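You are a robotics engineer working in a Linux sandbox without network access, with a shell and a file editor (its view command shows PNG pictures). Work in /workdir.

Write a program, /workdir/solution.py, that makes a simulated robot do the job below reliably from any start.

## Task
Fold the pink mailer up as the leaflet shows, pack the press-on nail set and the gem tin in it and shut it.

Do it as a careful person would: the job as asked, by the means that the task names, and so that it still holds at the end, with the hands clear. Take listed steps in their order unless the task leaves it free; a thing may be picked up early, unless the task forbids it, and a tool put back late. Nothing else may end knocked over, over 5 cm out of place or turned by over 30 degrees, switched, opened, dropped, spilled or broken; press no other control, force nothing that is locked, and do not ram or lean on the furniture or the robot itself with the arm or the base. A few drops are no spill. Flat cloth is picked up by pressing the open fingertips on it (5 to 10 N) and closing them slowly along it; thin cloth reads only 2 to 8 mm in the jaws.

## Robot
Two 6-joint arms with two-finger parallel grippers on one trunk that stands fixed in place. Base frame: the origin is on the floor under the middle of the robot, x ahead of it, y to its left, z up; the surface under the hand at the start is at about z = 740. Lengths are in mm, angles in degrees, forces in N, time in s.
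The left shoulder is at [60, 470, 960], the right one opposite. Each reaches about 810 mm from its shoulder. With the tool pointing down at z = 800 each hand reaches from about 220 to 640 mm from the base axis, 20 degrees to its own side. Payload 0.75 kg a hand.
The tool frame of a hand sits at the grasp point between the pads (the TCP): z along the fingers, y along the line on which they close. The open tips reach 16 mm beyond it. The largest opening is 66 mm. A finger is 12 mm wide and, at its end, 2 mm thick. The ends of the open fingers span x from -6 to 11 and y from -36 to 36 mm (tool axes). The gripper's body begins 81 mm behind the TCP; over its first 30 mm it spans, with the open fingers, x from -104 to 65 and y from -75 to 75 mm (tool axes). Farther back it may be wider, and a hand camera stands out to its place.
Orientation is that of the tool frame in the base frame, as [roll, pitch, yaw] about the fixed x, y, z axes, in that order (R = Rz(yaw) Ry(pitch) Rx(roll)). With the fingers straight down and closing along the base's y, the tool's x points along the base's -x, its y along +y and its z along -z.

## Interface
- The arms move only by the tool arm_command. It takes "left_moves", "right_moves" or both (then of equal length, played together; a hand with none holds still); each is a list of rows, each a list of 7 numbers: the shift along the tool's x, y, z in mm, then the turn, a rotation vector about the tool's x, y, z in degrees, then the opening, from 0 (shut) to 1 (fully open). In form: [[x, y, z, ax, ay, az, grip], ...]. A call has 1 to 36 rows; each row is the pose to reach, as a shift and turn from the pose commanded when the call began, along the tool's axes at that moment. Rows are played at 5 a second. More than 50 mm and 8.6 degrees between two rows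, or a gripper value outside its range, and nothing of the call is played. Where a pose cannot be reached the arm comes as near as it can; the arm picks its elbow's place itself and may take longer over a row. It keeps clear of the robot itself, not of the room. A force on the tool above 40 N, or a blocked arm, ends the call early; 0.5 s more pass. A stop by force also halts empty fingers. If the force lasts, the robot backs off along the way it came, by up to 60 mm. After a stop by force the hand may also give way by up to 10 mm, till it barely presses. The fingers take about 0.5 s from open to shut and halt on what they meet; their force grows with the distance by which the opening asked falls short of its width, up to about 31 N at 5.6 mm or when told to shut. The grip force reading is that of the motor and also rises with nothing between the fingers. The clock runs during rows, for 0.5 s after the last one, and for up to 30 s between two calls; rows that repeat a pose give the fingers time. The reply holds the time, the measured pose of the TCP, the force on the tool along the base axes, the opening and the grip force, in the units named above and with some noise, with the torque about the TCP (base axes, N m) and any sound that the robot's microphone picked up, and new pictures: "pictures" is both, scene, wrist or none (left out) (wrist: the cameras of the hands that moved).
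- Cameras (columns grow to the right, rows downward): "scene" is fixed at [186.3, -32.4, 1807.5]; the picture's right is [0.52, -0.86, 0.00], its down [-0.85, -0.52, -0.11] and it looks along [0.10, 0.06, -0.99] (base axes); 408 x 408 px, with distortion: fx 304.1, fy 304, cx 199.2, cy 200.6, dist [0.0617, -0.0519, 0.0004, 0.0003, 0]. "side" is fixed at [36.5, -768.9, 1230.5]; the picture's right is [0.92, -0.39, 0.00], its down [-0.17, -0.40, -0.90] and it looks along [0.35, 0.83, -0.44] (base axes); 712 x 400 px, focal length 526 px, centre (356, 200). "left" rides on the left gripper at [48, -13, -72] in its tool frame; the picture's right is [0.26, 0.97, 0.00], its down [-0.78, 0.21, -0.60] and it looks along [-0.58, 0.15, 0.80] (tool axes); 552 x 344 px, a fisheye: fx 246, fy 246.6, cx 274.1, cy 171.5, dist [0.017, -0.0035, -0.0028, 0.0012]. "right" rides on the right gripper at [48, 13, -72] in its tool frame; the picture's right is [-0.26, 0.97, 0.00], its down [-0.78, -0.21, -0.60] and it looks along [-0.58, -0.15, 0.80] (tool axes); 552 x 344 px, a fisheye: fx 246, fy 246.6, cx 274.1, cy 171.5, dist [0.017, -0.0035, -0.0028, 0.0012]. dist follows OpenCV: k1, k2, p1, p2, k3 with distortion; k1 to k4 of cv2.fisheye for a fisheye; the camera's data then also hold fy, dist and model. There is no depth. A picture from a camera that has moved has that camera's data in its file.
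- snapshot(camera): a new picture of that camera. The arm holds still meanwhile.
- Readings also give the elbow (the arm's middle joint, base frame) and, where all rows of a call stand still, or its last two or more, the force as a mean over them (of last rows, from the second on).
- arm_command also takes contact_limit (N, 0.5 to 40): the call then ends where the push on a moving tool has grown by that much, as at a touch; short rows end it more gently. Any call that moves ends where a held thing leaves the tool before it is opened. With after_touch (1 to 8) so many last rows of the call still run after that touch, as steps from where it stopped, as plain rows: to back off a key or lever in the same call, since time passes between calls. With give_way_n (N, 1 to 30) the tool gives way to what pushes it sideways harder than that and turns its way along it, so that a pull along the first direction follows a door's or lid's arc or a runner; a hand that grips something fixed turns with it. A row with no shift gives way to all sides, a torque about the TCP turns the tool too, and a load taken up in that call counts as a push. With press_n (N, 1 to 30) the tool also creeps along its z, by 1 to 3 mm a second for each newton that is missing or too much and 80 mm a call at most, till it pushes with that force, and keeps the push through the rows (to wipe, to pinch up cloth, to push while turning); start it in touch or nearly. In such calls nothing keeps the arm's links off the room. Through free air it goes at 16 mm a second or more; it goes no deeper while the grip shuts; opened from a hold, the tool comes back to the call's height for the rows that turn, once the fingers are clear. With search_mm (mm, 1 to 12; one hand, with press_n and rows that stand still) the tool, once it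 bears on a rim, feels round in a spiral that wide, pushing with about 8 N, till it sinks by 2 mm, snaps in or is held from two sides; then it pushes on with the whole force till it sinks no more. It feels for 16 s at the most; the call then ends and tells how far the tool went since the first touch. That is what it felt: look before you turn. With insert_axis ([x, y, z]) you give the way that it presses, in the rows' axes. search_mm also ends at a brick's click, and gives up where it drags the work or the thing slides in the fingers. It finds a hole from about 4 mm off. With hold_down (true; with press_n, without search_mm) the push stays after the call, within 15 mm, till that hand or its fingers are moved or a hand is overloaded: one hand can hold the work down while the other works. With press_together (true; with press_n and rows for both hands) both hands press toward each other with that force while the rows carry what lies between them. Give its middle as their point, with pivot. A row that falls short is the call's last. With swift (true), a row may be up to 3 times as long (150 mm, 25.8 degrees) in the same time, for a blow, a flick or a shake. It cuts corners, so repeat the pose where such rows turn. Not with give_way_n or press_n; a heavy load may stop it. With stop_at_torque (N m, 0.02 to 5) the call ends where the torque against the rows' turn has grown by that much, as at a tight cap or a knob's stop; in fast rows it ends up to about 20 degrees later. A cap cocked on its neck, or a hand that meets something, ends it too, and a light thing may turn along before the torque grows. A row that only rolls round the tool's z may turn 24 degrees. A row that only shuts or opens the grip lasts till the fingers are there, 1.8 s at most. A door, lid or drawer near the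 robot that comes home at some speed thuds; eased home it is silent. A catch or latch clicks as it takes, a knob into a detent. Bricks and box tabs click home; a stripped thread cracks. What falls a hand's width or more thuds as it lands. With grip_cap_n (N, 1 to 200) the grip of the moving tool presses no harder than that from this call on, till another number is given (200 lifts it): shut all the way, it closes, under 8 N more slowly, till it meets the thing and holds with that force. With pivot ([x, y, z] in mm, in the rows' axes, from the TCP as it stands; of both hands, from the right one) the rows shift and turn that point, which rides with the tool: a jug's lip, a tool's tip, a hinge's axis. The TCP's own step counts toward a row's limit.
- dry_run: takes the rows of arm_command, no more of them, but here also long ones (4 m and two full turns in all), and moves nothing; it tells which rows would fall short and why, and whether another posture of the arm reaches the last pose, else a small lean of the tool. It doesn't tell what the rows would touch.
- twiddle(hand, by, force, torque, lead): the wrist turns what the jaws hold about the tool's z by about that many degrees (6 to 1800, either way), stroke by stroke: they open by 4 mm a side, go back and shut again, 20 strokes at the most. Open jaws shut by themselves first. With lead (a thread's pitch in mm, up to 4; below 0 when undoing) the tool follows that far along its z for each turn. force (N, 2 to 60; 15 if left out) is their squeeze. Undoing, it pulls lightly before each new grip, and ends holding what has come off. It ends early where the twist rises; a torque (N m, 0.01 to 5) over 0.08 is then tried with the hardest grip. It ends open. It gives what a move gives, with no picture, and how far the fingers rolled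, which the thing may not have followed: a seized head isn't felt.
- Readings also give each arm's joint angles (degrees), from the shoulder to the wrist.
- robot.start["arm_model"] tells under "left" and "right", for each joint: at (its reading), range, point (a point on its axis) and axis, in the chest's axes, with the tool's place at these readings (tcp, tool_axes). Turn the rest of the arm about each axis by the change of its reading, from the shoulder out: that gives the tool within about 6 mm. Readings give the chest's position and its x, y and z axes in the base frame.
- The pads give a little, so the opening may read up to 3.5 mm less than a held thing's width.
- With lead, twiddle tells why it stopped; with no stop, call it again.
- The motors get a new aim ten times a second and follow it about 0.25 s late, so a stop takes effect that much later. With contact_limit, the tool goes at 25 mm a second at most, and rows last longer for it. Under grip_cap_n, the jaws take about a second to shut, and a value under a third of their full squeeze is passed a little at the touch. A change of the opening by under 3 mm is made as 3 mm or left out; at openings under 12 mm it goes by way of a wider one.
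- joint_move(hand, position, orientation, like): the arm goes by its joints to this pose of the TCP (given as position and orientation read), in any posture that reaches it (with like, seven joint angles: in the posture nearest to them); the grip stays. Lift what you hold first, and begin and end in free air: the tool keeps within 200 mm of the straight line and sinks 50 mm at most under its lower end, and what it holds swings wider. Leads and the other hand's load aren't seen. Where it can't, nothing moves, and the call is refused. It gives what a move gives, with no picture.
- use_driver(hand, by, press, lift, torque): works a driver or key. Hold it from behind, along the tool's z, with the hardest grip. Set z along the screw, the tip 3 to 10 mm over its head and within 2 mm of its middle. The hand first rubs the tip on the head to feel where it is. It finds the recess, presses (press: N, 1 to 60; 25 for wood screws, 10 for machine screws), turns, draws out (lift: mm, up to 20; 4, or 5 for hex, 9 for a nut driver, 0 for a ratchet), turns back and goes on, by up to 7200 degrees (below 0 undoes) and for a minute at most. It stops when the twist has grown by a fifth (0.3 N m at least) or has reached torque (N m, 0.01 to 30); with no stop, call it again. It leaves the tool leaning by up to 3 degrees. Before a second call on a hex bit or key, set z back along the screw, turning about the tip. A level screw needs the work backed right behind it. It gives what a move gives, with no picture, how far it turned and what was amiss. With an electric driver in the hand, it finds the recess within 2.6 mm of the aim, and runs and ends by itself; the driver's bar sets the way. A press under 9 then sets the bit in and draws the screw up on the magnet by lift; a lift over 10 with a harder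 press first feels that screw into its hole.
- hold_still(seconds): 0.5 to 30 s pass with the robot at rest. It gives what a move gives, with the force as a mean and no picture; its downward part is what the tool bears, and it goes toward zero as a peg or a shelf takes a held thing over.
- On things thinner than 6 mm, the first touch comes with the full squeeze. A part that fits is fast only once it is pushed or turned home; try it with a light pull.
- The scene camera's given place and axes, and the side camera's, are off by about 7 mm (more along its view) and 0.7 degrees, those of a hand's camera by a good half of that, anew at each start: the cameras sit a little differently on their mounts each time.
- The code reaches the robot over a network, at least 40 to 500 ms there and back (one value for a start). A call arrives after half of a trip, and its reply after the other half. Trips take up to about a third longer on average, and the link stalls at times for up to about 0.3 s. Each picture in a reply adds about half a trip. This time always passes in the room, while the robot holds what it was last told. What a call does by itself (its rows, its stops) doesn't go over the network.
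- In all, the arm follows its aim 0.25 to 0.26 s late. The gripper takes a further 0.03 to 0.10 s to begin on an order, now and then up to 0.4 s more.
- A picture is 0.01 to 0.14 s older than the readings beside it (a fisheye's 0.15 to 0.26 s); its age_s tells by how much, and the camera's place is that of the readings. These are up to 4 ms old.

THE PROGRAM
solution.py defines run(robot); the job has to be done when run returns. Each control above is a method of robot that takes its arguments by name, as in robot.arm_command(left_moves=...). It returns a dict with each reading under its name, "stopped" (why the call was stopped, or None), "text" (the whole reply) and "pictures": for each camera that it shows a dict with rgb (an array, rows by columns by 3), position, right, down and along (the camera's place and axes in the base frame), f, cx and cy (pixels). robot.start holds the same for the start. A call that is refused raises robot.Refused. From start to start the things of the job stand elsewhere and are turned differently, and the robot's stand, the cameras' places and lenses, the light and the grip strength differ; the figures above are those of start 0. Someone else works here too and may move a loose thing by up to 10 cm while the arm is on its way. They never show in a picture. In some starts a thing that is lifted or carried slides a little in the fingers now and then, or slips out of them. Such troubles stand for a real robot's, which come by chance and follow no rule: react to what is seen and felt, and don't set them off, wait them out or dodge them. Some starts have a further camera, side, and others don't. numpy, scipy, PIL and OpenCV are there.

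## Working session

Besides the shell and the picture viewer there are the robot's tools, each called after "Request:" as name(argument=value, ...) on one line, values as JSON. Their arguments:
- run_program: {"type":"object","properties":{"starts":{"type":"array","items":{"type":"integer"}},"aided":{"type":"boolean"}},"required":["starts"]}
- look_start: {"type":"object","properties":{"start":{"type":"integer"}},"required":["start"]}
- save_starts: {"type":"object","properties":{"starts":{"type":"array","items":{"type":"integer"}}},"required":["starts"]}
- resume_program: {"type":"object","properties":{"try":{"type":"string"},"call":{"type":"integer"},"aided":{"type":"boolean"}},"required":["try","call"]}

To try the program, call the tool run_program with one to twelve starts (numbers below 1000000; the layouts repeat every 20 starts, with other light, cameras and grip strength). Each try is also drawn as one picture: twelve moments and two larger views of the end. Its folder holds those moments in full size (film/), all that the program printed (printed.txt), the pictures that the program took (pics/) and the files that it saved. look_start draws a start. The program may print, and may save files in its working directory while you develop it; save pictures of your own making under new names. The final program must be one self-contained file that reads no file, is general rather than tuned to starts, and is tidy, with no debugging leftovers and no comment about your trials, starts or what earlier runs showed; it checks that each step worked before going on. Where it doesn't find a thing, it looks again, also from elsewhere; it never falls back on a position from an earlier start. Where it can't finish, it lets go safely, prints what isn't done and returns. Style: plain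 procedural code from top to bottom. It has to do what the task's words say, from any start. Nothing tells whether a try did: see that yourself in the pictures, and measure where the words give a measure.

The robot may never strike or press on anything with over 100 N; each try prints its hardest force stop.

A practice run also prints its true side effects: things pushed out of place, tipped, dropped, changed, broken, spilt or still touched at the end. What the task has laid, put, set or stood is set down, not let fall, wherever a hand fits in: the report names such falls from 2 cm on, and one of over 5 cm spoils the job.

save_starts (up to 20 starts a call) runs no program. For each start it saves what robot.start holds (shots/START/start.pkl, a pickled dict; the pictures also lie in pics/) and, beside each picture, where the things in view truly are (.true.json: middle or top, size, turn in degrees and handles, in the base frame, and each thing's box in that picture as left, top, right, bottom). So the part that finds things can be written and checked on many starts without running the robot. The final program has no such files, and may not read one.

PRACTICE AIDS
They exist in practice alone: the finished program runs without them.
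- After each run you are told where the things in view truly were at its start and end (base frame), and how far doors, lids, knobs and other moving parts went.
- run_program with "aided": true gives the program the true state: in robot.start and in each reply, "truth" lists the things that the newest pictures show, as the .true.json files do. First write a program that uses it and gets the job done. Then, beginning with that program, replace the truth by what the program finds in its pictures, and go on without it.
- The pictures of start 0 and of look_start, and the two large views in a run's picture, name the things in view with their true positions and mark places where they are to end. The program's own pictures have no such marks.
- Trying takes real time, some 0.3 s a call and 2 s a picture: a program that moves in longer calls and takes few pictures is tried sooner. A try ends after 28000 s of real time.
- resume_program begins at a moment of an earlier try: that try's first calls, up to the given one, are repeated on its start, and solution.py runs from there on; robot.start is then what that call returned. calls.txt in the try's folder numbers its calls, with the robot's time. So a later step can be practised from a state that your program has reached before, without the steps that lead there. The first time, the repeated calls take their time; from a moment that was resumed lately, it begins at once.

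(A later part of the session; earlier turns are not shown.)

```bash
cd /workdir && ls && wc -l src/*.py && cat src/f_fold.py
```

```text
__pycache__
an.py
cal0.py
cap.out
cap.py
dev.py
ds
e1.py
e10.py
e11.py
e12.py
e13.py
e14.py
e15.py
e16.py
e17.py
e18.py
e19.py
e2.py
e20.py
e21.py
e22.py
e23.py
e24.py
e25.py
e26.py
e27.py
e28.py
e29.py
e3.py
e30.py
e31.py
e32.py
e33.py
e34.py
e35.py
e36.py
e37.py
e38.py
e39.py
e4.py
e40.py
e5.py
e6.py
e7.py
ed.py
ev.py
ev2.py
ev_base.pkl
ev_new.pkl
evs.py
fake.py
fit0.py
fit3.pkl
fk.py
fk2.py
fr.py
g.py
geom.py
jt.py
kin.py
lg
lg2
lgl
lgw
lib0.py
lib1.py
lib2.py
lib3.py
lib4.py
lib5.py
lib6.py
lw
mail.py
mk
outl.npz
outl.py
ov
p1.py
p2.py
p3.py
p4.py
pics
pv.py
q1.py
runs
shots
solution.py
src
src_bak_079
src_bak_085
src_bak_092
src_bak_097
src_bak_104
src_bak_109
start0
stiff.py
t.png
t1.py
t2.py
t3.py
t4.py
t_a.png
tail.py
tools.py
v
vw.py
x1.py
x2.py
x3.py
  213 src/a_core.py
  225 src/b_see.py
  208 src/c_move.py
  157 src/d_prep.py
  134 src/e_items.py
  493 src/f_fold.py
   63 src/g_run.py
 1493 total
# ---------------------------------------------------------------- holding the mailer down

def hold(hand, aim, push, height=110):
    travel(hand, shifted(aim, -10 * (fold('back') > 60), 0, 22), height)
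    move(hand, [aim, dict(aim, force=V(0, 0, -push))], 10)
    if abs(miss(hand)[2]) > 10:
        raise Stopped('the holding hand missed its place')


def release(hand, out=0, up=60):
    aim, x = S['aim'][hand], -10 * (fold('back') > 60)
    move(hand, [slowly(shifted(aim), 4), shifted(aim, x, 0, 20), shifted(aim, x, out * SIDE[hand], up)], 20)


def hold_card(hand, x, y, R, push):
    hold(hand, at((x, y * SIDE[hand], 4), R), push)


def hold_floor(hand):
    hold_card(hand, 15, 32, lean(hand, 30, 0), 22)


def look_level(holder, **expected):
    """Looks with the floor held down, as the half-creased blank may rock over onto its lid."""
    hold_floor(holder)
    look(OTHER[holder], **expected)
    release(holder, 60)


def hold_inside(hand):
    hold_card(hand, 10, 28, Ry(-16) @ lean(hand, 17, 180), 22)


def hold_flap(hand):
    hold_card(hand, -22, 136, lean(hand, 42, 0), 22)


def over_wall(hand, tilt):
    return Ry(-19) @ lean(hand, tilt, 180)


def on_wall(hand, z, gap):
    """Both fingers laid across the top of the side wall."""
    R = lean(hand, 61, 82, 82)
    return at(V(0, 85 * SIDE[hand], z) - R @ V(9.3, 0, -15), R, gap)


def flank_on(name, folds, point, overhang, R, off, finger=(-1, 0, 0)):
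    """Where a fingertip is when its finger lies behind a panel that reaches overhang up the finger."""
    p, normal = on(name, folds, (*point, 0))
    which = np.sign(R[:, 1] @ finger)
    depth = max(normal @ R @ V(x, y, -up) for up in (0, overhang) for y in (0, which * (4 + 0.375 * up))
                for x in (-5 - 0.49 * up, 5 + 0.29 * up))
    return p - normal * (depth + off), normal


def catch_edge(hand, edge, push, lift, attempt, height):
    """Sets a fingertip on the table beside an edge, presses its pad on the edge and starts it upward."""
    out = 7 + 2 * attempt
    travel(hand, edge(0, out=out, up=14), height)
    move(hand, [edge(0, out=out, up=-5, lift=-7)], 4)
    level = tip_height(hand)
    against(hand, [dict(edge(0, push=push + 1, up=level - 2, lift=-2), rows=6, stuck=True),
                   slowly(edge(0, push=push, up=level + 4, lift=lift), 9)], 6, 0.5)
    return level


# ---------------------------------------------------------------- the front and the back wall

def lever_up(hand, attempt):
    """Lifts the blank by its front edge about the back crease."""
    def edge(angle, out=0, push=0, up=0, lift=0):
        p = V(51.5, 30 * SIDE[hand], 1.5 + up) + Ry(angle) @ V(-162.5 - out, 0, -0.5)
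        return at(p, Ry(-9) @ lean(hand, 0, -90), 66, Ry(angle) @ V(push, 0, lift), (-1, 0, 0))

    push = 10 + attempt
    level = catch_edge(hand, edge, push, 1.5, attempt, 60)
    against(hand, [edge(angle, 0, push, level, 1.5) for angle in [*range(3, 30, 2), *range(32, 54, 3)]], 9, 0.5)
    against(hand, [edge(44, 0, 4), edge(36, 0, 2), edge(28), edge(22, 20), edge(28, 25)], 12, 0.5)


def slant():
    """The angle of the back wall and the lid, taken as one flat board."""
    return fold('back') + 0.6 * fold('lid')


def behind_lid(hand, back, front=0, off=0, push=0, reach=170, way=1):
    """Shut fingers behind the lid, or with way -1 before it, reach from the back crease; front turns it all about
    the front crease."""
    total = front + back
    depth = way * (ramp(total, (10, 25.5), (50, 17.5), (90, 11.5), (120, 6.5), (135, 2.5)) + off) - 1.5
    p, normal = on('back', {'back': back}, (51.5 + reach, SIDE[hand] * ramp(total, (100, 58), (130, 50)), -depth))
    crease = PANELS['front'][1]
    R = lean(hand, ramp(total, (20, 57), (60, 62), (100, 62), (135, 30)), 90, 90 + way * ramp(total, (50, 0), (120, 12)))
    return at(crease + Ry(-front) @ (p - crease), R, 0, Ry(-front) @ normal * push * way)


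def get_behind_lid(hand, way=1):
    aim = behind_lid(hand, slant() - way * 0.07 * fold('back'), off=4, way=way)
    travel(hand, shifted(aim, y=85 * SIDE[hand]), 100)
    move(hand, [aim], 15)


def leave_lid(hand, aims):
    move(hand, aims + [shifted(aims[-1], y=100 * SIDE[hand])], 25)


def behind_front(hand, angle, push=0, force=0, out=0):
    """The near fingertip's pad behind the front wall."""
    back = ramp(angle, (50, 12), (140, 10))
    R, t = frames({'front': angle})['front']
    edge = R @ V(-111, SIDE[hand] * ramp(angle, (50, 30), (110, 45)), 0) + t
    down = Ry(-back) @ V(0, 0, -1) if angle < 90 - back else R[:, 0]
    return at(edge + down * ramp(angle, (30, 7.5), (60, 13.5), (140, 13.5), (152, 10)) - V(out, 0, 0),
              Ry(-back) @ lean(hand, ramp(angle, (40, 0), (110, 22)), -90), ramp(angle, (70, 66), (100, 40)),
              R @ V(push, 0, force), (-1, 0, 0))


def bear_down(hand, push, top):
    """Goes on bending a wall that lies far over, as far as top or a safe force, and lets the crease set."""
    for angle in range(149, top + 1, 3):
        against(hand, [slowly(push(angle), 2)], 6, 0.5)
        if np.linalg.norm(S['reply'][hand + '_force']) > 30:
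            break
    dwell(12)
    return angle


def push_front(hand, top):
    """Bends the front wall toward top and lets it spring back."""
    def push(angle):
        force = ramp(angle, (10, 1), (14, 3), (140, 3.5), (146, 4), (152, 8), (164, 10)) if top > 120 else 1
        return behind_front(hand, angle, ramp(angle, (25, 6), (55, 0)), force)

    first = max(10, fold('front') - 4)
    travel(hand, behind_front(hand, first, out=14), 110)
    against(hand, [slowly(push(first), 5), *map(push, sweep(first, min(top, 146), 4))], 6, 0.5)
    if top > 146:
        top = bear_down(hand, push, top)
    last = behind_front(hand, 70, out=12)
    against(hand, [behind_front(hand, angle) for angle in sweep(top - 12, 75, 10)] + [last, shifted(last, z=50)], 15, 0.5)


def overbend_back(hand, top):
    """Bends the back wall over the floor, the fingers moving down the lid toward the crease."""
    def push(angle):
        reach = ramp(angle, (110, 170), (120, 160), (128, 120), (134, 85), (138, 68), (146, 64))
        aim = behind_lid(hand, angle, push=max(160 / reach, ramp(angle, (138, 0), (146, 9), (153, 12), (160, 13))),
                         reach=reach)
        return dict(aim, force=aim['force'] - Rz(fold('yaw')) @ V(2 * (angle > 140), 0, 0))

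    get_behind_lid(hand)
    move(hand, [push(angle) for angle in [*sweep(fold('back'), 110, 7), 120, 128, 134, 138]], 17)
    move(hand, [push(146)], 6)
    bear_down(hand, push, top)
    leave_lid(hand, [behind_lid(hand, angle, reach=reach) for angle, reach in
                     ((150, 64), (138, 68), (128, 120), (118, 160), (100, 170), (75, 170))])


def start_creases(lid_hand):
    """Bends both cross creases a little, so that a finger gets under the lid and under the front wall."""
    front_hand = OTHER[lid_hand]
    for attempt in attempts(lambda: fold('back') > 10, 'the back crease does not bend'):
        hold_card(lid_hand, 78, 30, lean(lid_hand, 28, 0), 22)
        look(front_hand)
        lever_up(front_hand, attempt)
        release(lid_hand, 60)
        look_level(lid_hand, back=16, front=0)
    for attempt in attempts(lambda: fold('front') > 8, 'the front crease does not bend'):
        hold_card(front_hand, -78, 30, Ry(-8) @ lean(front_hand, 25, 90), 20)
        look(lid_hand)
        back, top = fold('back'), 58 + 6 * attempt
        get_behind_lid(lid_hand)
        move(lid_hand, [behind_lid(lid_hand, back, angle, push=1) for angle in sweep(4, top, 4)], 20)
        leave_lid(lid_hand, [behind_lid(lid_hand, back, angle) for angle in sweep(top - 8, 6, 8)])
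        release(front_hand, 60)
        look_level(lid_hand, back=18, front=14)


def raise_front(hand):
    hold_floor(OTHER[hand])
    look(hand)
    for attempt in attempts(lambda: fold('front') > 91, 'the front wall does not stay up', lambda: fold('front') > 80):
        push_front(hand, 164 + 3 * attempt)
        look(hand, front=89, left_front_ear=-20, right_front_ear=-20)
    release(OTHER[hand], 60, 100)


def raise_back(hand):
    holder = OTHER[hand]
    for _ in attempts(lambda: fold('back') > 33, 'the back wall does not rise'):
        hold_card(holder, -8, 30, Ry(-8) @ lean(holder, 22, 180), 20)
        look(hand)
        get_behind_lid(hand)
        move(hand, [behind_lid(hand, angle, push=1) for angle in sweep(fold('back'), 106, 6)], 20)
        leave_lid(hand, [behind_lid(hand, angle) for angle in sweep(96, 36, 8)])
        look(hand, back=44, lid=3)
        release(holder, 0, 100)
    hold_flap(holder)
    look(hand)
    for attempt in attempts(lambda: fold('back') > 90, 'the back wall does not stay up', lambda: fold('back') > 80):
        overbend_back(hand, 155 + 3 * attempt)
        look(hand, back=92, front=72, left_back_ear=-30, right_back_ear=-30)
    release(holder, 60)


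def nudge_lid(hand, beyond):
    way = 1 if slant() < 89 else -1
    top = 89 + way * beyond
    get_behind_lid(hand, way)
    move(hand, [behind_lid(hand, angle, push=0.5, way=way) for angle in sweep(slant() - way * 4, top, 3)], 20)
    leave_lid(hand, [behind_lid(hand, top - way * 7, way=way)])


def square_front(hand):
    """Pinches the front wall, which sets it parallel to the pads."""
    astride = at((-51.5, 15 * SIDE[hand], 14), Ry(-1.5) @ lean(hand, 15, -90), 66)
    travel(hand, astride, 90)
    move(hand, [slowly(dict(astride, gap=0), 6), slowly(dict(astride, gap=0), 4), slowly(astride, 4), shifted(astride, z=80)])


def stand_upright(hand):
    """Rights the front and the back wall. If they lean out, the ears block the side walls; if they lean in, the
    front wall's top edge and the lid's wings do."""
    hold_flap(OTHER[hand])
    look(hand)
    for attempt in attempts(lambda: 87.3 < slant() < 91, 'the back wall is not upright', lambda: 85 < slant() < 92):
        nudge_lid(hand, 1 + attempt)
        look(hand, back=89, lid=0)
    for _ in attempts(lambda: fold('front') > 62, 'the front wall leans out'):
        push_front(hand, 96)
        look(hand, front=89)
    square_front(hand)
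    look(hand, front=89)
    release(OTHER[hand], 60)


# ---------------------------------------------------------------- the ears and the side walls

def behind_ear(hand, wall, angle, off=0, push=0):
    """Shut fingers on the outside of an ear. They start low, or the wall would lean in and jam the ear's corner."""
    way = 1 if wall == 'back' else -1
    heading = 90 + way * ramp(angle, (-40, 8), (0, 6), (60, -4), (165, -18), (178, -23))
    R = lean(hand, ramp(angle, (30, 46), (80, 55), (115, 55), (150, 48)), 90 + 90 * way, heading)
    depth = ramp(angle, (-40, 21), (0, 11), (30, 7), (60, 5), (90, 3), (120, 4), (165, 5)) + off
    point = way * ramp(angle, (30, 65), (70, 78), (110, 78), (150, 66)), 122 * SIDE[hand], -depth
    p, normal = on(f'{hand} {wall} ear', {wall: max(fold(wall), 80), f'{hand} {wall} ear': angle}, point)
    return at((*p[:2], max(p[2], 14)), R, 0, normal * push)


def fold_ears(hand):
    hold_inside(OTHER[hand])
    look(hand)
    for wall in ('back', 'front'):
        name = f'{hand} {wall} ear'
        for _ in attempts(lambda: fold(name) > 75, f'the {name} does not stay in'):
            first = -41 if wall == 'back' else -33
            start = behind_ear(hand, wall, first, ramp(fold(wall), (55, 30), (80, 8)))
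            travel(hand, backed(start, 45), 90)
            move(hand, [start], 15)
            move(hand, [behind_ear(hand, wall, angle, push=1.1) for angle in sweep(first, 165, 9)]
                 + [slowly(behind_ear(hand, wall, 180, push=2), 3)])
            dwell(4)
            aims = [behind_ear(hand, wall, angle) for angle in range(165, 80, -15)]
            move(hand, aims + [backed(aims[-1], 60)])
            look(hand, ahead=55 if wall == 'front' else -55, **{name: 96, wall: 72})
    release(OTHER[hand], 0, 110)
    look(*HANDS)


def lift_flap(hand, attempt):
    """Raises a side flap by its edge, then gets a fingertip under it and bends it up to stay raised."""
    s = SIDE[hand]

    def finger(angle, radius, tilt, up=0, push=0, lift=0):
        p = V(-15, 88.3, 1 + up) + Rx(angle) @ V(0, radius, 0)
        return at(p * V(1, s, 1), lean(hand, tilt, 0), ramp(angle, (50, 66), (90, 45)),
                  Rx(angle) @ V(0, -push, lift) * V(1, s, 1), (0, s, 0))

    def edge(angle, out=0, push=0, up=0, lift=0):
        return finger(angle, 123.7 + out, 9, up, push, lift)

    def under(angle, lift=0):
        return finger(angle, ramp(angle, (3, 110), (7, 101), (17, 97)), ramp(angle, (50, 45), (90, 35)), lift=lift)

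    if fold(hand + ' outer wall') + fold(hand + ' hem') < 8:
        push = 9 + attempt
        level = catch_edge(hand, edge, push, 1, attempt, 90)
        against(hand, [edge(angle, 0, push, level, 1.5) for angle in range(4, 45, 3)], 7, 0.5)
        move(hand, [edge(34, -4), edge(24, 3), edge(14, 13), finger(6, 135, 45)], 20)
    else:
        travel(hand, finger(6, 135, 45), 120)
    against(hand, [finger(3, 124, 45), under(3), under(7)] + [under(angle, 1) for angle in sweep(17, 92, 9)], 12, 0.5)
    move(hand, [under(75), under(55), under(38), backed(under(38), 90)])


def roll_over(hand):
    """Stands the raised flap up, folds it over the ears and pinches its inner wall against the outer one."""
    s, outer, hem, clicks = SIDE[hand], hand + ' outer wall', hand + ' hem', S['clicks']

    def astride(angle, bend, along, inward=0, down=0, wider=30, off=0):
        """One finger behind the outer wall, the other on the inner wall, so far along it from its crease."""
        folds, R = {outer: angle, hem: bend}, over_wall(hand, ramp(bend, (20, 12), (45, 18), (54, 18), (72, 3)))
        p = flank_on(hand + ' inner wall', folds, (ramp(bend, (45, 2), (72, 7)), s * (154.1 + along)),
                     (58 - along) * (bend < 45), R, off, (0, -s, 0))[0]
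        gap = (90 + 62 * cs(angle)[0] + wider - s * p[1]) / abs(R[1, 1])
        return at(p, R, np.clip(gap, 0, 66), (0, -s * inward, -down), (0, -s, 0))

    def pinch(z, gap, push=0):
        return at((7, s * 89, z), over_wall(hand, 0), gap, (0, 0, -push), (0, s, 0))

    first, bent = np.clip(fold(outer) - 3, 15, 60), np.clip(fold(hem), 0, 50)
    start = astride(first, bent, 24, off=10)
    travel(hand, shifted(start, y=35 * s), 135)
    move(hand, [start] + [astride(angle, bent + 4, 24, 1.5) for angle in sweep(first, 90, 9)], 15)

    # The crease that yields first takes nearly all the bend. A push close to the creases makes it the upper one.
    stroke = (14, 14, 6, 3), (20, 11, 9, 7), (28, 12, 6, 6), (36, 17, 4, 4), (45, 24, 2, 3), (54, 30, 1, 2)
    move(hand, [astride(90, *step) for step in stroke if step[0] > bent], 4)
    move(hand, [slowly(astride(90, 54, 30, 0, 2, 0), 4), astride(90, 63, 36, 0, 2, 0), astride(90, 72, 42, 0, 2, 0)], 6)
    for _ in range(TRIES):
        move(hand, [slowly(pinch(24, 26), 3), slowly(pinch(24, 7), 6), slowly(pinch(24, 7), 2)])
        move(hand, [slowly(pinch(20, 7, 12), 4), slowly(pinch(12, 7, 14), 5)])
        dwell(3)
        move(hand, [slowly(pinch(14, 7), 2), slowly(pinch(16, 22), 3)])
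        if S['clicks'] > clicks:
            break
    opened = shifted(pinch(16, 60), y=25 * s)
    move(hand, [slowly(opened, 4), shifted(opened, z=95), shifted(opened, 0, 110 * s, 105)])


def fold_side(hand):
    """Makes one double side wall and presses its tab home."""
    holder = OTHER[hand]
    outer, hem = hand + ' outer wall', hand + ' hem'
    second = fold(f'{holder} outer wall') > 80
    if not second and fold(outer) < 80:
        stand_upright(hand)
    if fold(outer) < 22:
        hold_inside(holder)
        look(hand)
        for attempt in attempts(lambda: fold(outer) > 22, f'the {hand} flap does not rise'):
            lift_flap(hand, attempt)
            look(hand, **{outer: 34, hem: 14})
        release(holder, 0, 130)
    if second:
        hold(holder, on_wall(holder, 61.5, 40), 12, 120)
    else:
        hold(holder, at((10, -95 * SIDE[hand], 4), over_wall(holder, -1), 66), 20, 120)
    look(hand, **{outer: fold(outer), hem: fold(hem)})
    clicks = S['clicks']
    for _ in attempts(lambda: fold(outer) > 80, f'the {hand} wall does not stay folded'):
        roll_over(hand)
        look(hand, **{outer: 90, hem: 90})
    for attempt in range(TRIES):
        hold(hand, on_wall(hand, 61.5, 40), 13 + 4 * attempt, 120)
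        release(hand, 60, 50)
        if S['clicks'] > clicks:
            break
    release(holder, 0, 90)
    locked = dict.fromkeys((outer, hem, f'{hand} front ear', f'{hand} back ear'), 90)
    look(*HANDS, **locked)
    if fold(outer) < 80:
        raise Stopped(f'the {hand} wall sprang open')
    if min(map(fold, locked)) < 30:
        raise Unfinished(f'the {hand} wall is not closed over its ears')
    S['fit'].update(locked)
    S['bent'] = [name for name in S['bent'] if name not in locked]


# ---------------------------------------------------------------- the lid

def bend_against_lid(hand, bend, top, away):
    """Folds a flap of the lid to top, closing the fingers on it and the lid, and lets it spring back."""
    start = bend(0, off=8)
    travel(hand, backed(start, away), 120)
    move(hand, [start], 15)
    against(hand, [bend(angle, True) for angle in [*sweep(0, top, 11), top]], 10, 0.95)
    dwell(6)
    last = bend(0.5 * top, off=12)
    against(hand, [bend(angle) for angle in sweep(top - 18, 0.53 * top, 18)] + [last, backed(last, away + 10)], 20, 0.95)


def fold_tuck(hand):
    holder = OTHER[hand]

    def bend(angle, pushing=False, off=0):
        back = ramp(angle, (0, 5), (30, 26), (60, 38), (90, 34), (135, 12))
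        reach = ramp(angle, (40, 35), (90, 40))
        R = Ry(-back) @ lean(hand, ramp(angle, (0, 36), (50, 15), (90, 15), (135, 30)), 90)
        p, normal = flank_on('tuck', dict(UPRIGHT, tuck=angle), (210 + reach, -22 * SIDE[hand]), (53 - reach) * 1.25, R, off)
        p[0] -= pushing * ramp(angle, (0, 0), (20, 6), (60, 6), (100, 0))
        gap = np.clip((ramp(angle, (122, 63), (132, 55)) - p[0]) / cs(back)[0], 0, 66) * ramp(angle, (30, 0), (70, 1))
        return at(p, R, gap, pushing * normal * ramp(angle, (0, 1), (10, 5), (110, 5), (130, 2)), (-1, 0, 0))

    pinch = at((51.5, 48 * SIDE[holder], 124), lean(holder, 72, -90), 40)
    travel(holder, backed(pinch, 110), 120)
    move(holder, [pinch, slowly(dict(pinch, gap=0), 5)], 15)
    look(hand)
    for attempt in attempts(lambda: fold('tuck') > 48, 'the tuck flap does not stay folded'):
        bend_against_lid(hand, bend, 112 + 8 * attempt, 50)
        move(hand, [shifted(S['aim'][hand], y=190 * SIDE[hand])])
        look(hand, tuck=62, lid=0)
    move(holder, [slowly(pinch, 3), backed(pinch, 140)], 20)
    look(*HANDS)


def fold_wing(hand):
    holder, name = OTHER[hand], hand + ' wing'

    def bend(angle, pushing=False, off=0):
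        heading = ramp(angle, (0, 88), (30, 68), (60, 60), (90, 64), (130, 84))
        reach = ramp(angle, (40, 31), (120, 37))
        R = lean(hand, 58, -90, heading)
        p, normal = flank_on(name, {**UPRIGHT, name: angle}, (155.7, SIDE[hand] * (77 + reach)), (50 - reach) * 1.15, R, off)
        p[0] -= pushing * ramp(angle, (0, 0), (20, 5), (60, 4), (100, 0))
        gap = np.clip((ramp(angle, (116, 64), (134, 55)) - p[0]) / cs(heading)[1], 0, 66) * ramp(angle, (30, 0), (70, 1))
        return at(p, R, gap, pushing * normal * ramp(angle, (0, 1), (10, 3), (110, 3), (130, 0)), (-1, 0, 0))

    R = lean(holder, 58, -90)
    rest = at(V(-14, 87 * SIDE[holder], 61.5) - R @ V(-10.9, 0, -12), R, 44)
    travel(holder, shifted(rest, 0, 80 * SIDE[holder], 25), 90)
    hold(holder, rest, 18, 0)
    look(hand)
    for attempt in attempts(lambda: fold(name) > 85, f'the {name} does not stay folded', lambda: fold(name) > 80):
        bend_against_lid(hand, bend, 158 + 3 * attempt, 80)
        look(hand, **{name: 86, 'lid': 0})
    release(holder, 100, 40)
    look(*HANDS)


def lower_lid(hand):
    """Bends the lid's crease so that the lid stays half down. The flat of the shut fingers bears straight down on
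    the lid's top corner, so the box needs no holding."""
    def press(lid, off=0):
        R = lean(hand, 74, 0)
        corner = on('lid', dict(UPRIGHT, lid=lid), (210, 72 * SIDE[hand], 0))[0]
        force = ramp(lid - first, (0, 5), (10, 7), (25, 6), (45, 2)) * (off == 0)
        return at(corner + V(-7, 0, off) - R @ V(0, 17 * SIDE[hand], -40), R, 0, (0, 0, -force))

    first = max(0, fold('lid'))
    travel(hand, press(first, 35), 190)
    move(hand, [press(lid) for lid in sweep(first, 75, 6)], 8)
    dwell(3)
    move(hand, [press(60, 3), press(45, 8), press(35, 35)], 12)


def on_lid(hand, lid, push=0, back=20, gap=66):
    """The far fingertip on the lid."""
    p, normal = on('lid', dict(UPRIGHT, lid=lid), (177, -25 * SIDE[hand], -0.5))
    return at(p, Ry(-back) @ lean(hand, ramp(back, (-20, 25), (5, 12)), 90), gap, normal * push, (1, 0, 0))


def lead_tuck_in(hand):
    """Pinches the lid's front corner, high enough for the tuck flap to clear the front wall, and leads the flap in."""
    def pinch(lid, tuck):
        aim = on_lid(hand, lid, 1, max(-12, lid + tuck / 2 - 90), min(66, 66 * cs(tuck / 2)[0] + 2.5))
        normal = Rz(fold('yaw')) @ frames(dict(UPRIGHT, lid=lid, tuck=tuck))['tuck'][0][:, 2]
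        return dict(aim, force=aim['force'] + normal * ramp(tuck, (70, 0), (115, 3)))

    rest, slack = np.clip(fold('lid'), 41, 58), np.clip(fold('tuck'), 55, 85) - 12
    travel(hand, backed(pinch(rest - 12, slack), 35), 150)
    move(hand, [pinch(rest - 12, slack)], 15)
    move(hand, [*[pinch(ramp(tuck, (75, rest - 2), (100, 40)), tuck) for tuck in sweep(slack, 119, 11)],
                *[pinch(lid, 119) for lid in sweep(40, 69, 6)],
                slowly(on_lid(hand, 70, 2.5, 24, 43), 3), slowly(on_lid(hand, 71, 3, 15), 3), on_lid(hand, 75, 3)], 8)


def shut(hand):
    holder = OTHER[hand]
    if fold('lid') < 64:
        for _ in attempts(lambda: fold('lid') > 33, 'the lid does not bend'):
            lower_lid(hand)
            look(*HANDS, lid=44)
        travel(holder, against_wall(holder, 130, 12), 0)
        move(holder, [against_wall(holder, 30, 12), slowly(against_wall(holder, 30), 3)], 25)
        lead_tuck_in(hand)
        move(holder, [against_wall(holder, 30, 15), against_wall(holder, 150, 15)], 25)
    else:
        travel(hand, on_lid(hand, fold('lid') - 12), 130)
    move(hand, [on_lid(hand, 80, 3)], 7)
    if tip_height(hand) > 86:
        raise Stopped('the tuck flap is caught on the front wall')
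    move(hand, [on_lid(hand, 85, 3), on_lid(hand, 90, 3), slowly(on_lid(hand, 91, 12), 4)], 7)
    dwell(5)
    release(hand, 60)
    look(*HANDS, lid=90, tuck=89, left_wing=91, right_wing=91)
    if fold('lid') < 83 or fold('tuck') < 78:
        raise Stopped('the lid sprang open')
    if min(fold('left wing'), fold('right wing')) < 60:
        raise Unfinished('a wing of the lid sticks out')
```

```bash
cd /workdir && cat src/g_run.py && cat dev.py && cat x2.py && cat mk && cat ed.py
```

```text
# ---------------------------------------------------------------- the job

def attempts(done, complaint, passable=None):
    """Counts the attempts at a step till done() holds; after the last one, passable() will do."""
    for attempt in range(TRIES):
        if done():
            return
        yield attempt
    if not (passable or done)():
        raise Unfinished(complaint)


def back_off():
    """Takes both hands away from the work the way that their fingers came."""
    for _ in range(TRIES):
        try:
            opened = {hand: dict(aim, gap=min(66, S['reply'][hand + '_opening'] + 8)) for hand, aim in S['aim'].items()}
            go({hand: [slowly(shifted(aim), 4), backed(aim, 60), shifted(backed(aim, 60), z=40)]
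                for hand, aim in opened.items()}, 15, grip_cap_n=200)
            return stand_aside()
        except Stopped:
            pass


def persist(step, *arguments):
    """Does a step; if a move is stopped, backs off, looks at what it has left and starts the step again."""
    for _ in range(TRIES):
        try:
            if step is not lay_out:
                drag(ROUGH)
            return step(*arguments)
        except Stopped as stop:
            reason = stop
            back_off()
            look(*HANDS)
    raise Unfinished(f'the hands keep being stopped ({reason})')


def run(robot):
    begin(robot)
    try:
        persist(lay_out)
        lid_hand = S['lid hand']
        persist(start_creases, lid_hand)
        persist(raise_front, OTHER[lid_hand])
        persist(raise_back, lid_hand)
        S['place'] = WORKPLACE
        persist(drag, EXACT)
        for hand in HANDS:
            persist(fold_ears, hand)
        for hand in HANDS:
            persist(fold_side, hand)
        for item in WIDTH:
            persist(pack, item)
        persist(fold_tuck, 'right')
        for hand in HANDS:
            persist(fold_wing, hand)
        persist(shut, 'right')
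        stand_aside()
        print('The mailer is folded, packed and shut.')
    except (Unfinished, Stopped, robot.Refused) as trouble:
        print(f'The job is not finished: {trouble}.')
        back_off()


# ================================================================ development harness
import pickle, copy, glob, traceback, time
np.set_printoptions(precision=1, suppress=True, linewidth=200)
D = {'n': 0, 'log': [], 'T': {}, 'marks': []}
def log(*a):
    with open('log.txt', 'a') as f: print(*a, file=f)
def fm(v, d=0): return '(' + ' '.join('%.*f' % (d, x) for x in v) + ')'
TN = {'front': 'front wall', 'back': 'back wall', 'lid': 'lid', 'tuck': 'tuck flap'}
def tname(n): return 'pink mailer ' + TN.get(n, n.replace('wing', 'lid wing'))
def short(n): return ''.join(w[0] for w in n.split()) + ('i' if 'wing' in n else '')
def state(): return copy.deepcopy({k: v for k, v in S.items() if k not in ('robot', 'reply')})
class Spy:
    def __init__(s, robot): s.r = robot; s.start = robot.start; s.Refused = robot.Refused
    def __getattr__(s, name):
        def f(**kw):
            r = getattr(s.r, name)(**kw); D['n'] += 1
            for t in r.get('truth') or []: D['T'][t['name']] = t
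            D['log'].append((name, dict(n=D['n'], S=state(), kw=kw), r))
            if r.get('stopped'): log(D['n'], 'STOP', r['stopped'][:110])
            for l in r['text'].split('\n'):
                if 'out of reach' in l: log(D['n'], 'SHORT', l[:10], l[58:130]); break
                if 'heard' in l: log(D['n'], l)
            return r
        return f
def truth_line():
    T = D['T']; f = S['fit']; m = T.get('pink mailer')
    if not m: return fm([f['x'], f['y'], f['yaw']]) + ' ' + ' '.join('%s=%.0f' % (short(n), f[n]) for n in S['bent'])
    o = fm([f['x'], f['y'], f['yaw']]) + 'e' + fm([f['x'] - m['centre'][0], f['y'] - m['centre'][1], f['yaw'] - m['yaw'] - 90], 1) + (' TILT%d' % m['tilt'] if m['tilt'] else '')
    for n in PANELS:
        t = T.get(tname(n))
        if t and (abs(t['now'] - f.get(FOLD[n], 0)) > 3 or FOLD[n] in D.get('show', ())): o += ' %s=%.0f/%.0f' % (short(n), f.get(FOLD[n], 0), t['now'])
    return o
def wrap(name, after):
    inner = globals()[name]
    def f(*a, **k):
        r = inner(*a, **k); after(r, *a, **k); return r
    globals()[name] = f
def _measure(r, views, expected):
    D['show'] = list(expected); log(D['n'], 'see' if r else 'LOST', ''.join(v['camera'][0] for v in views), truth_line(), 'd%.2f' % doubt(views, S['fit']))
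def _learn(r, view):
    if not r or D.get('verbose'): log(D['n'], 'learn', view['camera'], r)
def _cal(r, *a):
    log(D['n'], 'cal', truth_line(), *[c[0] + fm(errors(S['fit'], c)[:6 if c == 'scene' else 18], 1) for c in ('scene',) + HANDS])
wrap('measure', _measure); wrap('learn', _learn); wrap('calibrate', _cal)
def mark(tag):
    D['marks'].append((tag, D['n'], state())); log(D['n'], '##', tag, 't=%.0f' % S['reply']['time'])
def restore(robot, run, n):
    d = pickle.load(open(glob.glob('/workdir/runs/%s/marks.pkl' % run)[0], 'rb'))
    S.update([m for m in d if m[1] == n][-1][2]); S['robot'] = robot; S['reply'] = robot.start; D['n'] = n
real_run = globals().get('run')
def run(robot):
    spy = Spy(robot); D['log'].append(('start', dict(n=0), robot.start))
    for t in robot.start.get('truth') or []: D['T'][t['name']] = t
    try: (globals().get('main') or real_run)(spy)
    except Exception: log(traceback.format_exc()[-900:])
    pickle.dump(D['log'], open('log.pkl', 'wb')); pickle.dump(D['marks'], open('marks.pkl', 'wb'))
def _persist(step, *a):
    mark(step.__name__ + ' ' + ' '.join(map(str, a))); return real_persist(step, *a)
real_persist = persist; persist = _persist
def _item(r, view, item, near, within, top=TABLE + 17):
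    t = [t for k, t in D['T'].items() if item in k and 'goal' not in k]
    if t: log(D['n'], 'item', view['camera'][0], item[:4], fm(t[0]['centre']), r and 'e' + fm(r[0] - t[0]['centre'][:2], 1) + ('a%.0f' % ((r[1] - t[0]['yaw'] + 90) % 180 - 90) if item == 'nail set' else ''))
wrap('find_item', _item)
_print = print
def print(*a, **k):
    if not k: log('PRINT', *a)
    _print(*a, **k)
def restore_at(robot, run, n):
    l = pickle.load(open('/workdir/runs/%s/log.pkl' % run, 'rb'))
    k = [i for i, e in enumerate(l) if e[1]['n'] == n][0]
    S.update(l[k][1]['S']); 
    if k + 1 < len(l) and l[k][0] == 'snapshot':
        for key in ('fit', 'bent', 'spread'): S[key] = l[k + 1][1]['S'][key]
    S['robot'] = robot; S['reply'] = robot.start; D['n'] = n
def tipnow(h):
    p, R = true_pose(h, joints(h, *read_pose(h)), S['fit']); return p + R @ TIPS
def tell(tag=''):
    MR, Mt = placing(S['fit'])
    log(D['n'], tag, *['%s%s e%s F%s g%.0f' % (h[0], fm(MR.T @ (tipnow(h) - Mt)), fm(MR.T @ (tipnow(h) - S['aim'][h]['p']), 1), fm(MR.T @ S['reply'][h + '_force']), S['reply'][h + '_opening']) for h in HANDS])
def see(tag='', *cams):
    for c in cams or ('scene',):
        try: S['robot'].snapshot(camera=c)
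        except Exception: pass
    T = D['T']; m = T['pink mailer']; MR, Mt = placing(S['fit'])
    o = ' '.join('%s=%.0f' % (short(n), T[tname(n)]['now']) for n in PANELS if tname(n) in T and n != 'floor' and abs(T[tname(n)]['now']) > 1.5)
    log(D['n'], tag, *['%s%s e%s F%s' % (h[0].upper(), fm(MR.T @ (tipnow(h) - Mt)), fm(MR.T @ (tipnow(h) - S['aim'][h]['p'])), fm(MR.T @ S['reply'][h + '_force'])) for h in D.get('hands', HANDS)], '|', o, '|', fm(m['centre']), m['yaw'] + 90, m['tilt'] or '')
real_go = go
def go(plans, *a, **k):
    real_go(plans, *a, **k)
    if D.get('watch'):
        D['hands'] = [h for h in plans][:1]; see('w', 'scene', *D['watch'][1:])
def carry_on(robot, *options):
    best = []
    for run_, n in options:
        t = [float(l.split('t=')[-1]) for l in open('/workdir/runs/%s/log.txt' % run_) if l.startswith('%d ##' % n)][-1]
        m = [m for m in pickle.load(open('/workdir/runs/%s/marks.pkl' % run_, 'rb')) if m[1] == n][-1]
        best.append((abs(t - robot.start['time']) + sum(np.linalg.norm(m[2]['told'][h][0] - robot.start[h + '_position']) for h in HANDS), run_, n, m[0]))
    _, run_, n, tag = min(best); restore(robot, run_, n); log('resume', run_, n)
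    g = globals(); g['begin'] = lambda r: None; inner = g['persist']; D['skip'] = tag
    def skipping(step, *a):
        name = step.__name__ + ' ' + ' '.join(map(str, a))
        if D['skip'] and name != D['skip']: return
        D['skip'] = None
        if name.strip() == D.get('until'): mark(name); raise KeyboardInterrupt
        inner(step, *a)
    g['persist'] = skipping
    try: real_run(robot)
    except KeyboardInterrupt: pass
def watched(*names, cams=()):
    for name in names:
        def f(hand, *a, inner=globals()[name], **k):
            D['watch'] = (1, *[hand if c == 'own' else OTHER[hand] if c == 'other' else c for c in cams])
            try: return inner(hand, *a, **k)
            finally: D['watch'] = None
        globals()[name] = f
def stepwise(*names, cams=()):
    def single(hand, aims, step=30, **o):
        for aim in aims: go({hand: [aim]}, step, **o)
    for name in names:
        def f(hand, *a, inner=globals()[name], **k):
            g = globals(); keep = g['move']; g['move'] = single
            D['watch'] = (1, *[hand if c == 'own' else OTHER[hand] if c == 'other' else c for c in cams])
            try: return inner(hand, *a, **k)
            finally: D['watch'] = None; g['move'] = keep
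        globals()[name] = f; f.__name__ = name
def main(robot):
    import inspect
    s=open('/workdir/src/f_fold.py').read(); a=s.index('def lower_lid'); exec(s[a:s.index('\n\n\n',a)].replace('sweep(first, 75, 6)','sweep(first, 88, 6)').replace("press(60, 3), press(45, 8)","press(70, 3), press(55, 8)"),globals())
    stepwise('lead_tuck_in')
    D['until']='fold_tuck right'
    def once(): raise KeyboardInterrupt
    globals()['back_off']=once
    g=globals(); g['ROUGH']=(25,20,6)
    carry_on(robot,('098_start17',523),('105_start16',522),('093_start0',529),('093_start14',475))
real_see=see
def see(tag='',*c):
    D['hands']=['right']; real_see(tag,*c)
#!/bin/sh
cat src/*.py dev.py $1 > solution.py
def sub(f,a,b):
    f='/workdir/src/'+f.replace('.py','')+'.py'; s=open(f).read(); assert s.count(a)==1,(f,s.count(a),a); open(f,'w').write(s.replace(a,b))
def redef(f,name,text):
    import re
    f='/workdir/src/'+f.replace('.py','')+'.py'; s=open(f).read(); a=s.index('def %s('%name)
    m=re.search(r'\n\n\n',s[a:]); b=a+m.start() if m else len(s)
    text=text.strip('\n')
    open(f,'w').write(s[:a]+text+s[b:] if text else s[:a]+s[b+3:])
```

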